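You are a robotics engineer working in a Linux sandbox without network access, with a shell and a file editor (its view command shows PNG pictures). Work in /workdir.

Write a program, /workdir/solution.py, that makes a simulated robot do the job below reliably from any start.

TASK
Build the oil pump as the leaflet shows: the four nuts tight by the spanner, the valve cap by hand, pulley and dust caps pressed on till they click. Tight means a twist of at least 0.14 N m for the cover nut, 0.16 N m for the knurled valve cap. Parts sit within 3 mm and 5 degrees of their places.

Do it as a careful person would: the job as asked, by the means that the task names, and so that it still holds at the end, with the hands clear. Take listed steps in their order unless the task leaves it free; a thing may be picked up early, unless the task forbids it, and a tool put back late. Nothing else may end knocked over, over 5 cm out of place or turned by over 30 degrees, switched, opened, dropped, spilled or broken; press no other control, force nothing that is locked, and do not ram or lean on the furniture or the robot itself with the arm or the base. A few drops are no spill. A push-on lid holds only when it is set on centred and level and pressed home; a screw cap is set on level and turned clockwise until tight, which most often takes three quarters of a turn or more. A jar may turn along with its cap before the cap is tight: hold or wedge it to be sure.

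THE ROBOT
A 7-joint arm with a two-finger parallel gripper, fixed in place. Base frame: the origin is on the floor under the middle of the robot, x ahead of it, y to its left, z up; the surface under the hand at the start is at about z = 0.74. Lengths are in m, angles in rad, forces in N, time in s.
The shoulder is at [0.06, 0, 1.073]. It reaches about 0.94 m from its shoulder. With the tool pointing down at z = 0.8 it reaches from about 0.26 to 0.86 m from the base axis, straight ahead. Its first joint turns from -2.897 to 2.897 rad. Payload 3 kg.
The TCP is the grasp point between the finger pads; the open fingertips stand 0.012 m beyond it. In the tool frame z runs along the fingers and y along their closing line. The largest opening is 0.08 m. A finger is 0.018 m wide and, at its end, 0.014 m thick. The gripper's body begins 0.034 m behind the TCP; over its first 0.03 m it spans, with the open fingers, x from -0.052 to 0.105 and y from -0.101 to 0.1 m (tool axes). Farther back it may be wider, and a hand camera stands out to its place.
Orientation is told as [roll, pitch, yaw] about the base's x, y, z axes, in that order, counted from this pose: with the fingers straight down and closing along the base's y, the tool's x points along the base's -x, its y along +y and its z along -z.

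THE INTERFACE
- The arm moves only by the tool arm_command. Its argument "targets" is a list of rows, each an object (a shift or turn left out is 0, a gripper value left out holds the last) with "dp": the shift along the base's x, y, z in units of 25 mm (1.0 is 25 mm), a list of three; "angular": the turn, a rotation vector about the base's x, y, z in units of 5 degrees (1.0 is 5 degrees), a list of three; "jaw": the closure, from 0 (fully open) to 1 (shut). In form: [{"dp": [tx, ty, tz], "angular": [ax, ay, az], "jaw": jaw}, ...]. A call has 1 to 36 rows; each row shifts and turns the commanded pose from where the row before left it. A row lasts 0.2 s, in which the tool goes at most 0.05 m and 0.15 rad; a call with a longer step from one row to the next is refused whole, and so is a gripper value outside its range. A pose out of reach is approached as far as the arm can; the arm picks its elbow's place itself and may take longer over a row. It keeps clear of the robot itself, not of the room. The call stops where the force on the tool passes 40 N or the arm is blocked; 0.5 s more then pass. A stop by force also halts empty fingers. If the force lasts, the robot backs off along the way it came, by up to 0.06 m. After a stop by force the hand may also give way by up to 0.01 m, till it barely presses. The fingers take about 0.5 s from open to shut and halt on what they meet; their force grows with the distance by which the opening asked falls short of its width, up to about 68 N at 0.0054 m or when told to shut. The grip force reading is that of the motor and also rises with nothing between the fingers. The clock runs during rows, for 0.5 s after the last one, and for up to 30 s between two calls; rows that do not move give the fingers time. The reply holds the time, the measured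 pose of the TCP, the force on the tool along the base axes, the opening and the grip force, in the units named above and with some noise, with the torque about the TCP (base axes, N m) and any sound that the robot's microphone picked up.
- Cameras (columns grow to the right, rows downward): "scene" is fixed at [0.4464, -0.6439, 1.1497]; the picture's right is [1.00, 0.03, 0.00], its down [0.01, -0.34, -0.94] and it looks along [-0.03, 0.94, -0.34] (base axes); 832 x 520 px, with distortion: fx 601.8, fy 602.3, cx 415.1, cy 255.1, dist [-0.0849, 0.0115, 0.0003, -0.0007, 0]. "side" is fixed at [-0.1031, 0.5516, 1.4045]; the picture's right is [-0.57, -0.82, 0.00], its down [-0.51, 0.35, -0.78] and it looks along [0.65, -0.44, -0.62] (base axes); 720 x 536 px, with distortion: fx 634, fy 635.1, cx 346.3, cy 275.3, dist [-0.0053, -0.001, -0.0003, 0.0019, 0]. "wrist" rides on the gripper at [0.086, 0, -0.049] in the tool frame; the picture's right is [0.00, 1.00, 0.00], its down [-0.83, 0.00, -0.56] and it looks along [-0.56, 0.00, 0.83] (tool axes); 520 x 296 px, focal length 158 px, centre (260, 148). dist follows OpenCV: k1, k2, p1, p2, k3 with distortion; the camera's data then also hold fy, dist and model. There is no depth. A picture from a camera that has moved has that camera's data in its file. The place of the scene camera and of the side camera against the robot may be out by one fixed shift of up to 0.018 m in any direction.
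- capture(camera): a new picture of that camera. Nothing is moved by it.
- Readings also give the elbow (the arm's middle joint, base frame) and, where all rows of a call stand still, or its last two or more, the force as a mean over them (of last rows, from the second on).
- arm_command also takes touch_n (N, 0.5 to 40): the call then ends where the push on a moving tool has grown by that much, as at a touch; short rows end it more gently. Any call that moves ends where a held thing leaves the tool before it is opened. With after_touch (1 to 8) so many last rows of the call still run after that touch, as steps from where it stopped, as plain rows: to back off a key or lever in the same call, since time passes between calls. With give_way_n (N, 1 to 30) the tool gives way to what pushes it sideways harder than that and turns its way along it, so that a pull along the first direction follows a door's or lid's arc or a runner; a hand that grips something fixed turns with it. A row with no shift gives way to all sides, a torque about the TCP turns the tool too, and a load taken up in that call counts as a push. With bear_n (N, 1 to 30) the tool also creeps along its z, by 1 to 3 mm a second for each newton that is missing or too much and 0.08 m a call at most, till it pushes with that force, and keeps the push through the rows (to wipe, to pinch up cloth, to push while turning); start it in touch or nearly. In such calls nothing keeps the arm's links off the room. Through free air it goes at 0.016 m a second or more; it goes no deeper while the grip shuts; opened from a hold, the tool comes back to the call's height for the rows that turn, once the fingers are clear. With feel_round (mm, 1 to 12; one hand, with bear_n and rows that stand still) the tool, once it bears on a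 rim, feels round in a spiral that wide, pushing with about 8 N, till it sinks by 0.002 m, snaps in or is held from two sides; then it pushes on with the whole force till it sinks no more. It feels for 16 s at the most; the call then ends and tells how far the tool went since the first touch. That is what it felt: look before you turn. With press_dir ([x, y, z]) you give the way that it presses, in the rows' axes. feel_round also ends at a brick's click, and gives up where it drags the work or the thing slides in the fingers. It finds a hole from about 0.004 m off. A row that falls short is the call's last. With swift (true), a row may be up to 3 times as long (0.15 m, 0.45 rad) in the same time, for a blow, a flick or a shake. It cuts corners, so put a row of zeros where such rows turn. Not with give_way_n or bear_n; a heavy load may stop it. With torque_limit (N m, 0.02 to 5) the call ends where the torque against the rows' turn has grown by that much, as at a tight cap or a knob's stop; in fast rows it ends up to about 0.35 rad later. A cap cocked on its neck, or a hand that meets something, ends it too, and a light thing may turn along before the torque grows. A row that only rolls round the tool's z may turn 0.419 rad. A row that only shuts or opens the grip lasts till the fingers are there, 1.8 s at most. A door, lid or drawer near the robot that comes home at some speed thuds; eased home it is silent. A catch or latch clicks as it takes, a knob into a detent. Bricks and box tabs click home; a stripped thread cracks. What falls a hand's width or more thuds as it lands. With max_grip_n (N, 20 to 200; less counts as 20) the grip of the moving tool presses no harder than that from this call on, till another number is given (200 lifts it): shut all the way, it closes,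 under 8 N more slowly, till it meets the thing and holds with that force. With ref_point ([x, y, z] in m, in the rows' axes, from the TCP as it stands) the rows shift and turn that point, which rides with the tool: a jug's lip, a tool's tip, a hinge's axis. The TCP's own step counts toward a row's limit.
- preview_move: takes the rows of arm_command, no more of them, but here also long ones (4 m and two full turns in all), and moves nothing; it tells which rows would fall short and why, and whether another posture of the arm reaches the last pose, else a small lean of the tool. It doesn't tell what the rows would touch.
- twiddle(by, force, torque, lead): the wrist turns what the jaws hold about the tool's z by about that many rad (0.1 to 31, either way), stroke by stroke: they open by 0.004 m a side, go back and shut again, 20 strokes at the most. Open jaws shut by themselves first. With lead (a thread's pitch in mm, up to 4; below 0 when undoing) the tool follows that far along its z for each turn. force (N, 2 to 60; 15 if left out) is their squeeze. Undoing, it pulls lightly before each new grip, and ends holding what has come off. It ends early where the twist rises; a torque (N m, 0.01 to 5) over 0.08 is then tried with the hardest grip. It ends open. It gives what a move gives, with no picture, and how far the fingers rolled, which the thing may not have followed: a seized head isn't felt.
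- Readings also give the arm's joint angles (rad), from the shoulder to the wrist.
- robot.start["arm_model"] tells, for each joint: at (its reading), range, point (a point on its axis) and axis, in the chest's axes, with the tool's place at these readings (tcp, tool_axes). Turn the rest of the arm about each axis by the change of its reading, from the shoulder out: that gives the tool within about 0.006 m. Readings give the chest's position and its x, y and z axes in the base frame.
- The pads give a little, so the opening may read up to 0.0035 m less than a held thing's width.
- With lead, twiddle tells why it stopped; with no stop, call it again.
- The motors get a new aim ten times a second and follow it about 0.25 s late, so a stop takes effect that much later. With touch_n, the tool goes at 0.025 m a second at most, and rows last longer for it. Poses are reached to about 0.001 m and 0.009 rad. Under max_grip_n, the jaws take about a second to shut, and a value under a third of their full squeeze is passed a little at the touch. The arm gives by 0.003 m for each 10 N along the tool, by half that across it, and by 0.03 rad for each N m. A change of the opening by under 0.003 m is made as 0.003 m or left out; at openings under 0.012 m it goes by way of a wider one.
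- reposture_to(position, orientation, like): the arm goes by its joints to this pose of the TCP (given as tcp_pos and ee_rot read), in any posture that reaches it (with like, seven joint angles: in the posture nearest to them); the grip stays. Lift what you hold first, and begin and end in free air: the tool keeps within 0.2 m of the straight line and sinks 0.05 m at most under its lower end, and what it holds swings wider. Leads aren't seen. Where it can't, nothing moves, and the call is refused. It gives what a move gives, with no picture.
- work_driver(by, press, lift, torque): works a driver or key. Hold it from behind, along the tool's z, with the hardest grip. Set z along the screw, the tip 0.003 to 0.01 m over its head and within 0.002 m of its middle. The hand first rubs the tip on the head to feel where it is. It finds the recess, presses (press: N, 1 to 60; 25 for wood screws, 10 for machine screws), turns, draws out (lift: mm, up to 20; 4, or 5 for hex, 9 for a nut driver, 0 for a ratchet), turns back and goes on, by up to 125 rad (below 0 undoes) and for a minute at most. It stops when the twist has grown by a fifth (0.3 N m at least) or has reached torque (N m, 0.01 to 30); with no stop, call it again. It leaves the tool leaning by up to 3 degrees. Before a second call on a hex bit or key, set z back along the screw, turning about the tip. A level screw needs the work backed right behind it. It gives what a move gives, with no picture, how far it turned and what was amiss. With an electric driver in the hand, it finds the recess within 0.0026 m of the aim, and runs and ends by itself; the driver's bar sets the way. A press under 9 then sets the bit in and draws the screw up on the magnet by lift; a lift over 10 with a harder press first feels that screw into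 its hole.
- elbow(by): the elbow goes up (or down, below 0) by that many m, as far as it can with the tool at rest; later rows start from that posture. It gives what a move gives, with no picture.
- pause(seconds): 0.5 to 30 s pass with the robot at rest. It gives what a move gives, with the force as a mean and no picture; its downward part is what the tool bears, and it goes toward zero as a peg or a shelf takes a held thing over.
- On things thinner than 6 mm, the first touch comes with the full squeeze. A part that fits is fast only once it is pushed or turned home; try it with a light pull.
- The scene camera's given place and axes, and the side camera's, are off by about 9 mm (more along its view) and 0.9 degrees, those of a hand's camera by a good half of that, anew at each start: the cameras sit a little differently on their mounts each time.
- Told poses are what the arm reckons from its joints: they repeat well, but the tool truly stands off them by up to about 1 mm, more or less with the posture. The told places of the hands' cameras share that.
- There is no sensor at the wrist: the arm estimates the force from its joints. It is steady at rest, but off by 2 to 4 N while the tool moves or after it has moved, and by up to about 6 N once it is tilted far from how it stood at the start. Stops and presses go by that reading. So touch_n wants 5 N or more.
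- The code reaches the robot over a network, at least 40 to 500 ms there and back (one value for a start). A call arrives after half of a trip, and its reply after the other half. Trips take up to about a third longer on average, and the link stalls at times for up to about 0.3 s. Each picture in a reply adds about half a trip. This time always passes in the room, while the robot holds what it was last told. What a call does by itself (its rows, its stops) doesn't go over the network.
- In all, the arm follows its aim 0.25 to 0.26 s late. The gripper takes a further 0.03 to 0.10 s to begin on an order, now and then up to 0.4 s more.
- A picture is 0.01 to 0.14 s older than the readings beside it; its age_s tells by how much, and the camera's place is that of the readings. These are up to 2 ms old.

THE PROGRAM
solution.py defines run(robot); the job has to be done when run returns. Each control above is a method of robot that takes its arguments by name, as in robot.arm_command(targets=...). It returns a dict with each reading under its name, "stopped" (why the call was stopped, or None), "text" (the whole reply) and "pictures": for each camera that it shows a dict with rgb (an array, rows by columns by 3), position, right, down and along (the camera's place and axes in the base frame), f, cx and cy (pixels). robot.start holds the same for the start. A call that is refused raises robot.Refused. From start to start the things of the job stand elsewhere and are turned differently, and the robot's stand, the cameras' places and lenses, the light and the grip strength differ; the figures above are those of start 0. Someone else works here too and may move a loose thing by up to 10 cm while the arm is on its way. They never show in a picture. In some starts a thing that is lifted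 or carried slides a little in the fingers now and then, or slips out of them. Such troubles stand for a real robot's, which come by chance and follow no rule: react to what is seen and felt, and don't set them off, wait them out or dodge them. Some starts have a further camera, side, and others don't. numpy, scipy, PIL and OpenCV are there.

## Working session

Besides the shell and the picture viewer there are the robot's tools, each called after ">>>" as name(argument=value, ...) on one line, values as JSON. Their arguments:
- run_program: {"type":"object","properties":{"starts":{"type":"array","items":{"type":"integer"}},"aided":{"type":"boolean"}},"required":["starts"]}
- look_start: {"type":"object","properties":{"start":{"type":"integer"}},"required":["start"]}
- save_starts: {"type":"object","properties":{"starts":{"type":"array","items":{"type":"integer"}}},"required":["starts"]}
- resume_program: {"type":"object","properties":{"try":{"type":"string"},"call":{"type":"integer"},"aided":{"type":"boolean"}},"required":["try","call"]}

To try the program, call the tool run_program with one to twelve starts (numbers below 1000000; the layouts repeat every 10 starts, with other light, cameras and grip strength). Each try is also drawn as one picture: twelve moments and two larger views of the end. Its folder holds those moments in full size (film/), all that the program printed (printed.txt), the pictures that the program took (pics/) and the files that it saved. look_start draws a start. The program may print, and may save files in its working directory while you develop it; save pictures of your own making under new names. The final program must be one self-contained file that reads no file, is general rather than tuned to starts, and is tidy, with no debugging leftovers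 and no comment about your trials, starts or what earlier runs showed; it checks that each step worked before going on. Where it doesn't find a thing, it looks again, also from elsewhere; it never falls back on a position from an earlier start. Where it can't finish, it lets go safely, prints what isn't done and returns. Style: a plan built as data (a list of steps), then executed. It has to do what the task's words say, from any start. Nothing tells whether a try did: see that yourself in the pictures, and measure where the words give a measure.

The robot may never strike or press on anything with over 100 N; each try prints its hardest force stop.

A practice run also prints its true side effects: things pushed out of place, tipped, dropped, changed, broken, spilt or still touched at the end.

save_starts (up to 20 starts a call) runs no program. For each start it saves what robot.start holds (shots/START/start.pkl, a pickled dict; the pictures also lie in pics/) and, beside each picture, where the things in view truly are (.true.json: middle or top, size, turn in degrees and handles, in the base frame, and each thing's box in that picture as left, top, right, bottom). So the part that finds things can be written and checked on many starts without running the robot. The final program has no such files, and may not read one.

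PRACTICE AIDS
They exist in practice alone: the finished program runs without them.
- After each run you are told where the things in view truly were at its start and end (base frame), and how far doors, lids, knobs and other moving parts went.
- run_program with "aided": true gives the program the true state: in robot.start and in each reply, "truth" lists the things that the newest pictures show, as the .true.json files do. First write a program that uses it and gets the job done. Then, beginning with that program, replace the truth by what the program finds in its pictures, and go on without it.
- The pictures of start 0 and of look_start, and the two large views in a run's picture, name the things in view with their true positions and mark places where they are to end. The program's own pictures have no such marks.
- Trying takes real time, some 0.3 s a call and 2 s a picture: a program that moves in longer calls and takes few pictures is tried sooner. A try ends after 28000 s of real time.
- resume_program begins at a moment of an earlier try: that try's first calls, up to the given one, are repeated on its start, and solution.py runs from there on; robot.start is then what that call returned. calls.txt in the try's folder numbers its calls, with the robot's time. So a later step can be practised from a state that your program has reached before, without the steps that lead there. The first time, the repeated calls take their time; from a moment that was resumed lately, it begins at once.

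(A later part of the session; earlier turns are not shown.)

```bash
cd /workdir && cat src/g_hand.py && cat dev/t70.py
```

```text
# ---------------------------------------------------------------- looking, taking and letting go


class Worker:
    """Finds things and handles them."""

    def __init__(self, robot, plan):
        self.robot, self.arm, self.eye = robot, Arm(robot), Eye()
        self.plan = plan
        self.bench = None
        self.held, self.hold = None, None   # the thing in the hand and its pose in the hand's frame
        self.opening = 0.0                  # how wide the fingers were before they took it
        self.bench_views, self.pump_views = [], []      # kept to see later what has changed

    def look(self):
        picture = self.robot.capture(camera='wrist')['pictures']['wrist']
        return View(self.eye, picture, self.arm.pose, self.arm.width, self.bench.snapshot() if self.bench else [])

    def outline(self, width):
        """Points on the hand and on what it holds."""
        load = [carry(self.hold, self.held.shape.rims * [1, self.held.face, 1])] if self.held else []
        return np.vstack([hand_points(width)] + load)

    def free_heights(self, poses, width):
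        """For each pose, the least height from its own up at which the hand and its load are well clear."""
        heights, points = np.array([pose[2, 3] for pose in poses]), self.outline(width)
        tight = np.arange(len(poses) if self.bench else 0)
        while len(tight) and heights[tight].max() < BENCH + 350:
            tight = tight[self.bench.room([at_height(poses[k], heights[k] - 10) for k in tight], points) < 8]
            heights[tight] += 6
        return heights

    def clear_of_things(self, pose):
        return at_height(pose, self.free_heights([pose], self.arm.width)[0])

    def move(self, goal, width=None):
        """Goes to a pose over whatever is in the way; a load is carried gently, and no higher than it has to be."""
        arm = self.arm
        if width is not None:
            arm.go(self.clear_of_things(arm.aim))
        ends = [arm.aim[2, 3], goal[2, 3]]
        path = [arm.aim, *[within_reach(pose, 270, 705) for pose in between(arm.aim, goal, 22, 0.13)[:-1]], goal]
        heights = self.free_heights([at_height(pose, min(ends)) for pose in path], width or arm.width)
        if not self.held:
            heights[:] = max(heights.max(), min(max(ends), BENCH + (150 if self.bench else 400)))
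            path, heights = path[:-1:2] + [goal], np.r_[heights[:-1:2], heights[-1]]
        heights[[0, -1]] = np.maximum(heights[[0, -1]], ends)
        heights = maximum_filter1d(heights, 3)
        heights = np.minimum(np.maximum.accumulate(heights), np.maximum.accumulate(heights[::-1])[::-1])
        path = [at_height(pose, height) for pose, height in zip(path, heights)]
        up, down = int(heights[0] > ends[0] + 1), int(heights[-1] > ends[1] + 1)
        path = path[:1] * 2 * up + path[1:-1] + path[-1:] * 2 * down + [goal]
        arm.travel(*path, width=width, step=25 if self.held else 45)

    def look_from(self, pose):
        self.move(self.clear_of_things(within_reach(pose)))
        return self.look()

    def look_at(self, place, height, back, aside=0.0):
        """A view of a place from a height over the bench, with the camera on the robot's side."""
        return self.look_from(frame(*place[:2, 3], height, bearing(place)) @ frame(back, aside))

    @staticmethod
    def spot_pump(view, centre, half, step):
        """The pump as it seems to stand in a view; the camera may be well off its told place."""
        chart = Map([view], centre, half, half, step)
        guesses = [chart.search(PUMP, stances(PUMP, BENCH + z, step), 1)[0] for z in span(-20, 20, 4 * step)]
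        return best_fit([view], guesses, (10, 10, 10, 0.015, 0.015, 0.1))

    def find_pump(self):
        """Looks round from high up till the pump shows, then from close by to be sure."""
        for radius, degrees in product((390, 520), (20, 55, -15, 90, -50, -85)):
            view = self.look_from(frame(*SHOULDER[:2], BENCH + 320, rad(degrees)) @ frame(radius))
            seen = self.spot_pump(view, view.hand @ frame(70), 300, 3.0)
            if seen.score > 0.3:
                over = frame(*seen.pose[:2, 3], BENCH + 135, yaw_of(seen.pose))
                view = self.look_from(over @ frame(0, 20, 0, np.pi / 2))
                seen = self.spot_pump(view, seen.pose, 50, 1.5)
                if seen.score > 0.47:
                    pump = Thing(PUMP, frame(*seen.pose[:2, 3], BENCH, yaw_of(seen.pose)))
                    self.eye.mount = inverse(view.hand) @ pump.pose @ inverse(seen.pose) @ view.camera
                    return pump, view
        raise Trouble('the pump is not to be seen')

    def calibrate(self, pump, view):
        """Finds where the camera sits on the hand, by looking at the pump from several more sides."""
        views = [view]
        for degrees in (75, 55, 20, 120, 170, 220, 265):
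            pose = pump.pose @ frame(0, 0, 125, rad(degrees)) @ frame(25)
            if abs(wrist(pose)) < rad(160):
                views.append(self.look_from(pose))
                fit(views, pump, (5, 5, 0, 0, 0, 0.05), reaches=(6, 4, 3, 2), mount_leeway=(6, 6, 6, 0.01, 0.01, 0.01))
        balance(views, pump)
        return views

    def survey(self, pump):
        """Views that cover the bench."""
        x, y, half_x, half_y = AREA
        columns = span(70 - half_x, half_x - 70, 140)
        return [self.look_from(pump.pose @ frame(x + a, y + b, 130, np.pi / 2))
                for k, b in enumerate(span(half_y - 40, 100 - half_y, 100)) for a in columns[::(-1) ** k]]

    def watch_pump(self):
        """Renews the views of the pump, as long as no part is astray."""
        if not self.missing():
            self.pump_views = [self.look_from(self.bench.on_pump(x, y + 86, 137, 90))
                               for x, y in ((-60, 45), (70, 45), (70, -60), (-60, -60))]

    def look_round(self, step):
        """Finds the pump, the furniture and the parts."""
        self.bench, self.eye = None, Eye()
        pump, view = self.find_pump()
        close = self.calibrate(pump, view)
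        views = self.survey(pump)
        fit(close + nearest_views(views, pump, 4), pump, (5, 5, 0, 0, 0, 0.05), reaches=(4, 3, 2, 1.5, 1.5),
            mount_leeway=(6, 6, 6, 0.02, 0.02, 0.02))
        if pump.score < 0.6:
            raise Trouble('the camera could not be set on the pump')
        bench = Bench(pump)
        bench.find_furniture(views)
        self.bench = bench
        self.take_stock(views, close)

    def take_stock(self, views, more=()):
        """Finds the missing parts in a survey by their looks alone, and keeps its views."""
        self.bench.take_stock([*views, *more], self.missing())
        self.seek([*views, *more], LIKELY)
        self.bench_views = views
        for view in views:
            view.things = self.bench.snapshot()

    def missing(self):
        """The parts whose places are not known."""
        parts = [step.shape for step in self.plan if step.shape]
        for thing in self.bench.loose + self.bench.built + [self.held] * bool(self.held):
            parts.remove(thing.shape)
        return parts

    def seek(self, views, least):
        """Takes a close look wherever the views may show a missing part, and accepts the best match if it will do."""
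        for shape in self.missing():
            seen = []
            for thing in self.bench.candidates(views, shape):
                self.inspect(thing)
                if thing.score > least:
                    seen.append(thing)
                if thing.score > PLAIN:
                    break
            self.bench.loose += sorted(seen, key=lambda thing: thing.score)[-1:]

    def search(self, place=None):
        """Looks for what has changed round a place, or all over the bench; tells whether every part is found."""
        earlier = self.pump_views + self.bench_views
        if place is not None:
            nearest = sorted(earlier, key=lambda view: apart(view.hand @ frame(-50), place))[:9]
            earlier = [view for view in earlier if view in nearest]
        views = [self.look_from(view.hand).compare(view) for view in earlier]
        for thing in self.bench.doubtful(views, self.bench.loose):
            self.confirm(thing)
        self.seek(views, LIKELY if place is None else SURE)
        return not self.missing()

    def inspect(self, thing):
        """Fits a thing to fresh close views and returns them."""
        height, place = thing.top + max(45, 2 * thing.shape.radius - 50), frame(*thing.middle)
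        spots = [(50, 45), (50, -45), (70, 0)] if thing.askew else [(70, 0)]
        behind = 1.5 * max(thing.shape.radius - 60, 0)
        views = [self.look_at(place, height, back - behind, aside) for back, aside in spots]
        if thing.askew:
            self.bench.reorient(views, thing)
        if thing.shape.flat or not thing.askew:
            refit(views, thing, self.bench.besides(thing), spins=4)
        if thing.score < SURE:
            (self.bench.reorient if thing.askew else self.bench.follow)(views, thing)
        self.bench.stand(thing)
        return views

    def confirm(self, thing):
        """Fresh views of a loose thing; none if it has left its place, and then it counts as missing."""
        least = np.clip(0.7 * thing.score, LIKELY, SURE - 0.1 * thing.askew)
        views = self.inspect(thing)
        if thing.score > least:
            return views
        self.bench.loose.remove(thing)
        return []

    def visit(self, thing):
        """Fresh views of a loose thing; none, after a search for it, if it has left its place."""
        views = self.confirm(thing)
        if not views:
            print(f'the {thing.shape.name} has left its place')
            self.search(thing.pose) or self.search()
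        return views

    def unchanged(self, view, *ignored):
        """Whether the loose things in a view are still in their places; any doubt is looked into."""
        things = [thing for thing in self.bench.loose if thing not in ignored]
        return all(self.visit(thing) for thing in self.bench.doubtful([view], things))

    def find(self, shape):
        """A loose thing of that kind and fresh views of it."""
        for _ in range(4):
            if not any(thing.shape is shape for thing in self.bench.loose):
                self.take_stock(self.survey(self.bench.pump))
            things = [thing for thing in self.bench.loose if thing.shape is shape]
            if not things:
                break
            thing = min(things, key=lambda thing: apart(thing.pose, self.bench.pump.pose))
            self.arm.straighten()
            views = self.visit(thing)
            if views and self.unchanged(views[-1], thing):
                return thing, views
        raise Trouble(f'no {shape.name} is to be seen')

    def last_look(self, thing, views, hover):
        """Brings the open hand just over a thing and makes sure of its place and of what is round it."""
        self.move(hover, self.opening)
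        last, others, before = self.look(), self.bench.besides(thing), replace(thing)
        if not self.unchanged(last, thing):
            self.bench.shunned.clear()
            raise Trouble('things have been moved')
        if self.arm.pose is not last.hand:
            self.move(hover)
        refit(views + [last], thing, others)
        if last.shows(thing, others) and judge([last], thing, others) < 0.35 * min(before.score, 0.8):
            raise Trouble(f'the {thing.shape.name} is not where it was')
        if thing.askew and not thing.shape.flat:
            thing.pose = frame(*thing.middle - before.middle) @ before.pose

    def take(self, thing, views, grasp, opening=None):
        """Takes a thing up. With an opening given, any hold will do."""
        arm, grip = self.arm, GRIPS[thing.shape]
        self.opening = opening or grip.opening
        least, most = (1 if thing.shape.flat else 5, opening) if opening else (grip.width - 3.2, grip.width + 2.2)
        over = frame(z=self.depth(thing, thing.pose @ grasp) + 4)
        self.bench.shunned.append(thing.pose @ grasp)
        self.last_look(thing, views, frame(z=14) @ over @ thing.pose @ grasp)
        goal = thing.pose @ grasp
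        if self.bench.room([goal], hand_points(self.opening), thing)[0] < -1:
            raise Trouble(f'the fingers have no room at the {thing.shape.name}')
        arm.settle(over @ goal, 0.5)
        arm.go(frame(z=-2 * (thing.shape is GASKET)) @ goal, step=4, touch_n=7, rest=1)
        if arm.height > goal[2, 3] + 1.5:
            raise Trouble(f'the fingers met something on their way to the {thing.shape.name}')
        hold = inverse(grasp)
        hold[[0, 2], 3] = (inverse(arm.pose) @ thing.pose)[[0, 2], 3]
        arm.go(width=0, max_grip_n=grip.force, rest=1, loaded=True)
        if not least < arm.width < most:
            thing.misses += 1
            arm.go(width=self.opening)
            raise Trouble(f'the fingers did not close well on the {thing.shape.name}')
        self.bench.shunned.clear()
        self.bench.loose.remove(thing)
        self.held, self.hold, thing.misses, arm.least_width = thing, hold, 0, least - 0.3
        arm.rise(16, loaded=True)

    @staticmethod
    def depth(thing, hand):
        """How far the fingertips reach down past the thing's top."""
        return max(thing.top - carry(hand, [(-9, 0, -12), (9, 0, -12)])[:, 2].min(), 0)

    def set_down(self, goal):
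        """Leaves the held thing at a pose."""
        self.bench.shunned.append(goal @ inverse(self.hold))
        self.move(frame(z=12) @ goal @ inverse(self.hold))
        self.check_hold()
        self.arm.go(frame(z=0.3) @ goal @ inverse(self.hold), step=2, touch_n=6, rest=1)
        self.bench.shunned.clear()
        thing = self.let_go()
        self.bench.loose.append(thing)
        return thing

    def put_down(self, stood=None):
        """Leaves the held thing on a free spot of the bench: upright, or as given but turned to be taken again."""
        thing, grasp = self.held, inverse(self.hold)
        thing.pose = self.arm.pose @ self.hold
        stood = stance(thing.shape, grasp) if stood is None else stood
        stood = thing.shape.resting(self.hold) if stood is None else stood
        lying = tilt_of(stood) > 1
        tolls, goals = zip(*[(toll, spot @ frame(yaw=rad(a)) @ stood)
                             for toll, spot in self.bench.free_spots(thing) for a in ANY_TURN])
        tolls = np.add(tolls, [abs(wrist(goal @ grasp) - wrist(self.arm.pose)) / 4 for goal in goals])
        for hands in zip(*[next_holds(thing.shape, goal) for goal in goals]):
            tolls += np.minimum(self.bench.effort(hands, hand_points(self.opening)), 20)
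        hands = [frame(z=2) @ goal @ grasp for goal in goals]
        total, best = self.bench.easiest(hands, tolls, self.outline(self.opening))
        if total == np.inf:
            raise Trouble(f'there is no room to put the {thing.shape.name} down')
        self.set_down(goals[best])
        thing.askew = lying or not (thing.shape.even or thing.shape.flat)
        thing.pose = goals[best] if lying else frame(*thing.pose[:2, 3], BENCH, yaw_of(thing.pose))

    def set_free(self, thing, views):
        """Moves a thing that is hemmed in or lies askew to where it can be taken properly."""
        if thing.misses > 1:
            return self.drag(thing)
        topple = rad(75) * (tilt_of(thing.pose) > rad(125))
        grasp = None if topple else rough_grasp(self.bench, thing)
        if grasp is not None:
            self.take(thing, views, grasp)
            return self.put_down()
        choice = any_grasp(self.bench, thing, topple) or topple and any_grasp(self.bench, thing, topple := 0)
        if not choice:
            return self.drag(thing)
        self.take(thing, views, *choice)
        return self.lay_down(turned(x=rad(30)) if thing.shape.flat and self.arm.width < 7 else turned(y=topple))

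    def lay_down(self, tip):
        """Puts the held thing down as it hangs in the hand, tipped so that it does not stay on its head or edge."""
        hand, hold = (frame(*-pose[:3, 3]) @ pose for pose in (self.arm.pose, self.hold))
        lies = self.held.shape.resting(hand @ tip @ hold)
        lack = 0.35 - carry(lies @ inverse(self.hold), hand_points(self.opening))[:, 2].min()
        self.put_down(frame(z=max(lack, 0.7)) @ lies)

    def drag(self, thing):
        """Draws a thing that cannot be grasped out of its corner, with a fingertip pressed lightly on its top."""
        arm, (opening, hand, shift) = self.arm, drag_way(self.bench, thing)
        self.move(frame(z=12) @ hand, opening)
        arm.settle(frame(z=5) @ hand, 0.5)
        arm.go(frame(z=-4) @ hand, step=1.5, touch_n=6)
        arm.go(frame(*shift) @ arm.aim, step=2, bear_n=6, press_dir=[0, 0, -1])
        arm.rise(20)
        self.bench.shunned.append(hand)
        thing.pose, thing.askew, thing.misses = frame(*shift) @ thing.pose, True, 0

    def check_hold(self):
        """Looks at how a plate or the spanner sits in the fingers, and takes note if it has slid."""
        if not self.held.shape.flat:
            return
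        view = self.look()
        guesses = [replace(self.held, pose=view.hand @ frame(x, 0, z) @ turned(y=pitch) @ self.hold)
                   for x in range(-8, 9, 2) for z in (0, -3) for pitch in rad(np.arange(-10, 11, 2))]
        seen = best_fit([view], guesses, (2, 0.3, 2, 0.01, 0.05, 0.01), axes=view.hand)
        slide = np.linalg.norm(seen.middle - Thing(seen.shape, view.hand @ self.hold).middle)
        if seen.score > 0.6 and (seen.shape is SPANNER or slide > 1.8):
            self.hold = inverse(view.hand) @ seen.pose

    def release(self):
        """Notes that the hand no longer holds its thing, and where that was."""
        thing, self.held, self.arm.least_width = self.held, None, -np.inf
        thing.pose = self.arm.pose @ self.hold
        return thing

    def let_go(self):
        """Opens the fingers where they are and lifts them clear."""
        thing = self.release()
        self.arm.go(width=self.opening, rest=1)
        self.arm.rise(self.depth(thing, self.arm.pose) + 8)
        return thing


from lib import *
b,V=state_of('056_start92',16,760,1480)
sp=b.held; ims=[]
true=frame(0.2,0.2,-10.2)
for c,h in ((860,true),(884,frame(-10.3,.5,-14.6)@turned(y=rad(6.7))),(913,frame(-8.4,.3,-14.2)@turned(y=rad(7))),(936,frame(-13.4,.5,-14.1)@turned(y=rad(7.1)))):
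    v=V[c]
    for H in (true,h):
        t=Thing(SPANNER,v.hand@H); im=show(v,[t],2)[:,340:700]; ims.append(im); print(c,round(judge([v],t),2))
save(ims[1:],7)
```

```bash
cd /workdir && cat src/h_job.py
```

```text
# ---------------------------------------------------------------- building

NUT_PITCH, CAP_PITCH = 1.25, 1.5
NUT_TORQUE, CAP_TORQUE = 0.7, 0.5   # N m as the arm reads them, its own friction included
JAW_HEIGHT = 80.0


def jaw_path(lead=0.0):
    """Poses of the open jaw against a nut: one tip lands just past a corner, then the jaw swings on."""
    tip = [frame(x, y, 0, rad(degrees)) @ frame(-10.4, -6.75) for x, y, degrees in (
        (-12, 8.2, -14), (lead - 2.8, 8.2, -14), (lead - 2.8, 5.5, -14), (lead - 2.8, 5.5, -1), (0.5, 5.8, -1))]
    return tip + [frame(-1)]


class Builder(Worker):
    """Carries out the steps of the plan. Each can be begun again after a trouble."""

    def __init__(self, robot, plan):
        super().__init__(robot, plan)
        self.astray = None          # a part that has left the fingers and has not been seen since
        self.spanner_rest = None

    def built_at(self, step, shape):
        place = self.bench.on_pump(*step.place)
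        there = (thing for thing in self.bench.built if thing.shape is shape and apart(thing.pose, place) < 5)
        return next(there, None)

    def goal_of(self, step):
        """Where a part is let go; the second gear is turned so that its teeth fall between the first's."""
        goal = self.bench.on_pump(*step.place, step.release)
        if step.shape is SHORT_GEAR:
            mate = next(thing for thing in self.bench.built if thing.shape is LONG_GEAR)
            goal = goal @ frame(yaw=rad(15) - yaw_of(inverse(goal) @ mate.pose))
        return goal

    def hemmed_in(self):
        """The loose parts that will be out of the hand's reach once the pump has grown."""
        later, found = Bench(self.bench.pump), []
        later.fixed = self.bench.fixed
        for step in self.plan:
            if step.seat:
                found += [thing for thing in self.bench.loose if thing.shape is step.shape and thing not in found
                          and apart(thing.pose, later.pump.pose) < 130
                          and not sound_grasp(later, thing, step, later.on_pump(*step.place, step.release))]
                later.built.append(Thing(step.shape, later.on_pump(*step.place, step.seat)))
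        return found

    def clear_pump(self, step):
        for _ in range(8):
            things = self.hemmed_in()
            if not things:
                return
            self.watch_pump()
            views = self.visit(things[0])
            if views:
                self.set_free(things[0], views)

    def fetch(self, step, goal):
        """Takes up the step's part by a grasp that suits a goal; returns the goal as it is to be turned."""
        self.watch_pump()
        for _ in range(6):
            thing, views = self.find(step.shape)
            choice = sound_grasp(self.bench, thing, step, goal)
            if choice:
                self.take(thing, views, choice[0])
                return choice[1]
            self.set_free(thing, views)
        raise Trouble(f'there is no good hold on the {step.shape.name}')

    def bring(self, step):
        """Fetches the step's part and holds it just over its place; returns the hand's pose for letting go."""
        goal, over = self.fetch(step, self.goal_of(step)), frame(z=step.entry - step.release + 4)
        self.move(frame(z=8) @ over @ goal @ inverse(self.hold))
        self.check_hold()
        self.arm.settle(over @ goal @ inverse(self.hold))
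        return goal @ inverse(self.hold)

    def lower(self, goal, slack=1.5, step=2.5):
        """Lowers the hand to a goal, feeling round for the hole wherever the part catches."""
        arm, depth = self.arm, goal[2, 3]
        for _ in range(5):
            if arm.go(goal, step=step, touch_n=6, loaded=True) or arm.height < depth + slack:
                return True
            caught = arm.height
            arm.bear(8, rest=3, feel_round=2)
            if arm.height < depth + slack or arm.height > caught - 1:
                break
            goal = at_height(arm.aim, depth)
        if arm.height < depth - 1.5:
            arm.rise(depth - arm.height, loaded=True)
            return True
        return arm.height < depth + slack

    def mesh(self, goal):
        """Turns a gear that sits on the other's teeth to and fro till it drops."""
        for degrees in (5, -10, 15, -20, 25, -30):
            self.arm.go(frame(z=1) @ self.arm.aim, frame(z=1) @ self.arm.aim @ frame(yaw=rad(degrees)), loaded=True)
            if self.arm.go(at_height(self.arm.aim, goal[2, 3]), step=2.5, touch_n=6, loaded=True):
                break
            if self.arm.height < goal[2, 3] + 1.5:
                break
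        return self.arm.height < goal[2, 3] + 1.5

    def seated(self, step, thing):
        """Looks twice at a step's place. Tells whether the part is in its seat, or else fits it where it has stuck."""
        seat, others = self.bench.on_pump(*step.place, step.seat), self.bench.besides(thing)
        height = max(seat[2, 3] + thing.shape.height, BENCH + step.entry) + 40
        views = [self.look_at(seat, height, back) for back in (86, 25)]
        thing.pose, thing.askew = frame(*seat[:3, 3], yaw_of(thing.pose)), False
        refit(views, thing, others, up=2, spins=4)
        if thing.score > 0.45 and apart(thing.pose, seat) < 2.5 and thing.pose[2, 3] < seat[2, 3] + 3:
            thing.pose[:3, 3] = seat[:3, 3]
            return True
        thing.askew = True
        guesses = [Thing(thing.shape, frame(*seat[:2, 3], BENCH + z, yaw_of(thing.pose)))
                   for z in span(step.seat, step.entry, 2)]
        thing.match(best_fit(views, guesses, leeway(thing), others))
        return False

    def leave_in_place(self, step):
        self.astray = self.let_go()
        if not self.seated(step, self.astray):
            raise Trouble(f'the {step.shape.name} is not in its place')
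        self.bench.built.append(self.astray)
        self.astray = None

    def set_in(self, step):
        if self.built_at(step, step.shape):
            return
        goal = self.bring(step)
        if not self.lower(goal) and not (step.shape is SHORT_GEAR and self.mesh(goal)):
            raise Trouble(f'the {step.shape.name} does not go in')
        self.leave_in_place(step)

    def press_seal(self, step):
        """Presses the seal down with a fingertip on either side of the shaft."""
        arm, seal, opening = self.arm, self.built_at(step, SEAL), 15
        poses = [self.bench.on_pump(*step.place, step.release + SEAL.height + 12, degrees) for degrees in ANY_TURN]
        home = min(poses, key=lambda pose: abs(wrist(pose) - wrist(arm.pose)) + strain(pose))
        self.move(frame(z=25) @ home, opening)
        arm.settle(frame(z=21) @ home, 0.5)
        arm.go(frame(z=-2) @ home, step=1.2, touch_n=6)
        arm.bear(12)
        proud = arm.height - home[2, 3]
        arm.rise(30)
        if proud > 1:
            raise Trouble('the seal does not go home')
        seal.pose = at_height(seal.pose, BENCH + step.release)

    def press_on(self, step):
        if self.built_at(step, step.shape):
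            return
        goal = self.bring(step)
        self.lower(goal, slack=step.entry - step.release - 3, step=1.5)
        for force in (10, 15, 20, 25, 30):
            if not self.clicked():
                self.arm.bear(force)
        if not self.clicked():
            raise Trouble(f'the {step.shape.name} did not click')
        self.leave_in_place(step)

    def clicked(self):
        return any('snap' in sound or 'click' in sound for sound in self.arm.sounds)

    def start_thread(self, step, pitch):
        """Sets a part on its thread, gives it a first short turn and tries it with a light pull."""
        arm, goal, angle = self.arm, self.bring(step), rad(step.twist)
        drop = pitch * angle / (2 * np.pi)
        for feel in (0, 2, 3):
            arm.go(frame(z=-3) @ goal, step=1.2, touch_n=6, loaded=True)
            if feel or arm.height > goal[2, 3] + 2.5:
                arm.bear(8, rest=3, feel_round=feel or 2)
            axis = frame(*(arm.pose @ self.hold)[:3, 3])
            arm.go(axis @ frame(z=-drop, yaw=-angle) @ inverse(axis) @ arm.pose, loaded=True)
            on = arm.pose
            if not arm.go(frame(z=6) @ on, step=1, touch_n=6, loaded=True) and arm.height < on[2, 3] + 2:
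                arm.go(on, loaded=True)
                thing = self.let_go()
                thing.pose = frame(*self.bench.on_pump(*step.place, step.release - drop)[:3, 3], yaw_of(thing.pose))
                self.bench.built.append(thing)
                return thing
            arm.settle(frame(z=step.entry - step.release + 4) @ goal)
        raise Trouble(f'the {step.shape.name} does not take the thread')

    def window(self, axis, thing):
        """The widest range of turns, from high to low, in which the open hand has room on an upright axis."""
        middle = bearing(axis) + np.pi / 4
        yaws = middle + rad(np.arange(150, -151, -3))
        hands = [frame(*axis[:3, 3], yaw) for yaw in yaws]
        free = self.bench.room(hands, hand_points(GRIPS[thing.shape].opening), thing) > 1.8
        ends = np.flatnonzero(np.diff(np.r_[0, free, 0])).reshape(-1, 2)
        if not len(ends):
            raise Trouble('the fingers have no room to turn')
        first, last = max(ends, key=lambda run: min(run[1] - run[0], 80) - abs(run.mean() - 50) / 100)
        return yaws[first], yaws[last - 1]

    def wind(self, thing, heights, depth, pitch, period, force, **options):
        """Turns a part clockwise stroke by stroke down to a depth; tells whether it was stopped before."""
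        arm, grip = self.arm, GRIPS[thing.shape]
        axes = [frame(*thing.pose[:2, 3], BENCH + height) for height in heights]
        windows = [(*self.window(frame(z=-pitch / 2) @ axis, thing), axis) for axis in axes]
        high, low, axis = max(windows, key=lambda window: (window[0] - window[1]) // rad(70))
        yaw, lead = yaw_of(thing.pose) + np.pi / 2, pitch / (2 * np.pi)
        for stroke in range(60):
            start = high - (high - yaw) % period
            sweep = np.clip((thing.pose[2, 3] - BENCH - depth) / lead, 0, min(start - low, np.pi))
            pose = frame(*axis[:3, 3], start)
            if stroke == 0:
                self.move(frame(z=22) @ pose, grip.opening)
                arm.settle(frame(z=10) @ pose, 0.5)
                arm.go(pose, step=4, touch_n=7)
            else:
                arm.go(pose, width=grip.opening, turn=0.4)
            if arm.stopped:
                raise Trouble(f'the fingers met something at the {thing.shape.name}')
            arm.go(width=0, max_grip_n=force, loaded=True)
            if arm.width < grip.width - 3.2:
                self.bench.built.remove(thing)
                self.astray = thing
                raise Trouble(f'the {thing.shape.name} is not on its thread')
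            arm.go(pose @ frame(z=-lead * sweep, yaw=-sweep), loaded=True, **options)
            yaw = yaw_of(arm.pose) if arm.stopped else start - sweep
            sunk = lead * ((start - yaw + 0.1) % (2 * np.pi) - 0.1)
            thing.pose = frame(*thing.pose[:3, 3] - [0, 0, sunk], yaw - np.pi / 2)
            if arm.stopped or thing.pose[2, 3] < BENCH + depth + 0.005:
                break
        stopped = arm.stopped
        arm.go(width=grip.opening, rest=1)
        arm.rise(20)
        return bool(stopped)

    def run_down(self, step):
        """Runs a nut down its stud by hand, short of the cover."""
        nut = self.built_at(step, NUT) or self.start_thread(step, NUT_PITCH)
        self.wind(nut, (89.5, 93.8), step.seat, NUT_PITCH, rad(60), 20, turn=0.4)
        if not self.seated(step, nut):
            raise Trouble('the nut has not gone down')

    def screw_cap(self, step):
        """Turns the valve cap by hand till it is tight."""
        cap = self.built_at(step, VALVE_CAP) or self.start_thread(step, CAP_PITCH)
        tight = self.wind(cap, (63.0,), step.seat - CAP_PITCH, CAP_PITCH, 1e-6, 200, turn=0.12, torque_limit=CAP_TORQUE)
        if not tight or cap.pose[2, 3] > BENCH + step.seat + CAP_PITCH / 4 or not self.seated(step, cap):
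            raise Trouble('the valve cap did not come tight')

    def take_spanner(self, step=None):
        if self.spanner_rest is None:
            self.spanner_rest = self.find(SPANNER)[0].pose.copy()
        if not self.held:
            self.fetch(Step('take the spanner', None, SPANNER, period=360), self.spanner_rest)

    def with_jaw(self, jaw):
        """The hand's pose that puts the spanner's open jaw at a pose."""
        return jaw @ inverse(self.hold @ JAWS[self.held.face])

    def sight_nut(self, nut):
        """Looks past the spanner at how a nut is turned."""
        view = self.look_at(nut.pose, nut.pose[2, 3] + 55, 75, 35)
        guesses = [Thing(NUT, nut.pose @ frame(yaw=rad(degrees))) for degrees in range(0, 60, 10)]
        seen = best_fit([view], guesses, (0.5, 0.5, 0.5, 0, 0, 0.2), self.bench.besides(nut))
        if seen.score > 0.5:
            nut.pose = frame(*nut.pose[:3, 3], yaw_of(seen.pose))

    def choose_corner(self, nut):
        """The corner of a nut from which the spanner can go on and turn farthest, and how far."""
        points, best = self.outline(self.arm.width), (0, None, 0)
        x, y, _ = carry(inverse(self.hold @ JAWS[self.held.face]), points).T
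        points = points[(x < 9) | (np.hypot(x, y) > 15)]
        sweeps = rad(np.arange(0, 271, 6))
        for k in range(6):
            corner = frame(*nut.pose[:2, 3], BENCH + JAW_HEIGHT, yaw_of(nut.pose) + rad(30 + 60 * k))
            on = self.bench.effort([self.with_jaw(corner @ pose) for pose in jaw_path()], points, nut)
            jaws = [corner @ frame(yaw=-sweep) for sweep in sweeps]
            turning, leaving = (self.bench.effort([self.with_jaw(jaw @ frame(back)) for jaw in jaws], points, nut)
                                for back in (-1, -16))
            free = np.cumprod(np.maximum(turning, leaving) < 4).sum()
            if on.max() < 4 and free > best[0]:
                best = free, corner, sweeps[free - 1]
        if best[0] < 6:
            raise Trouble('the spanner has no room at the nut')
        return best[1:]

    def twist_on(self, nut):
        """The torque with which a nut holds against the clockwise turn."""
        lever = (self.arm.pose[:3, 3] - nut.pose[:3, 3]) / 1000
        return self.arm.torque[2] + np.cross(lever, self.arm.force)[2]

    def fit_spanner(self, nut, lead):
        """Slides the open jaw onto a nut; returns where it sits and how far it can turn."""
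        self.sight_nut(nut)
        corner, room = self.choose_corner(nut)
        first, *path = [corner @ pose for pose in jaw_path(lead)]
        self.move(frame(z=20) @ self.with_jaw(first))
        self.check_hold()
        if abs(self.hold[0, 3]) > 16 or self.hold[2, 3] < -14.5 or tilt_of(self.hold) > rad(15):
            raise Trouble('the spanner has slid too far in the fingers')
        self.arm.settle(self.with_jaw(first), 0.8)
        for jaw in path:
            self.arm.go(self.with_jaw(jaw), step=2.5, turn=0.04, rest=2, loaded=True)
            if np.linalg.norm(self.arm.force) > 9:
                self.arm.go(self.with_jaw(first), step=3, loaded=True)
                self.arm.rise(20)
                return corner, 0
        return corner, room

    def tighten(self, step):
        arm, nut = self.arm, self.built_at(step, NUT)
        leads = [0.0, 0.5, -0.5]
        self.take_spanner()
        for _ in range(14):
            corner, room = self.fit_spanner(nut, leads[0])
            if not room:
                leads.append(leads.pop(0))
                continue
            twists = [0.0, 0.0]
            for sweep in np.arange(rad(6), room + 0.01, rad(6)):
                arm.go(self.with_jaw(corner @ frame(yaw=-sweep) @ frame(-1)), turn=0.06, rest=2, loaded=True)
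                twists.append(self.twist_on(nut))
                if np.mean(twists[-3:]) > NUT_TORQUE:
                    break
            eased = corner @ frame(yaw=rad(5) - sweep)
            nut.pose = frame(*nut.pose[:3, 3], yaw_of(eased) - rad(30))
            arm.go(self.with_jaw(eased @ frame(-1)), turn=0.05, loaded=True)
            arm.go(self.with_jaw(eased @ frame(-16)), step=3)
            arm.rise(20)
            if np.mean(twists[-3:]) > NUT_TORQUE:
                return
        raise Trouble('the nut does not come tight')

    def return_spanner(self, step=None):
        self.take_spanner()
        spanner = self.set_down(self.spanner_rest)
        spanner.pose, spanner.askew = self.spanner_rest.copy(), False
        if not self.visit(spanner):
            raise Trouble('the spanner is not in its place')

    def recover(self, step):
        """Gets the hand empty and clear after a trouble, and looks for what it has lost."""
        if self.held and self.arm.width < self.arm.least_width:
            self.astray = self.release()
        if 'out of reach' in self.arm.stopped:
            self.arm.straighten()
        if self.held:
            self.return_spanner() if self.held.shape is SPANNER else self.put_down()
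            return
        self.arm.rise(25)
        thing, self.astray = self.astray, None
        if thing and not self.account_for(thing, step):
            self.search()

    def account_for(self, thing, step):
        """Looks for a part near where it left the fingers, also in its seat; tells whether every part is found."""
        bench, seat = self.bench, self.bench.on_pump(*step.place)
        self.search(thing.pose)
        there = [found for found in bench.loose if found.shape is thing.shape and apart(found.pose, seat) < 4]
        hidden = thing.shape in self.missing() and apart(thing.pose, seat) < 25
        if step.seat and thing.shape is step.shape and (there or hidden):
            thing = there[0] if there else thing
            home = self.seated(step, thing) and (step.action is Builder.set_in or self.clicked())
            bench.loose = [other for other in bench.loose if other is not thing]
            thing.askew = not home
            if home or there or thing.score > 0.7:
                (bench.built if home else bench.loose).append(thing)
        return not self.missing()

    def stand_clear(self):
        """Leaves whatever is in the hand on the bench and lifts the hand away."""
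        for _ in range(2):
            try:
                if self.held and self.arm.width >= self.arm.least_width:
                    self.return_spanner() if self.held.shape is SPANNER else self.put_down()
            except Exception as trouble:
                print(trouble)
        self.arm.least_width = -np.inf
        self.arm.go(at_height(self.arm.aim, BENCH + 220), within_reach(at_height(self.arm.aim, BENCH + 220)))
```

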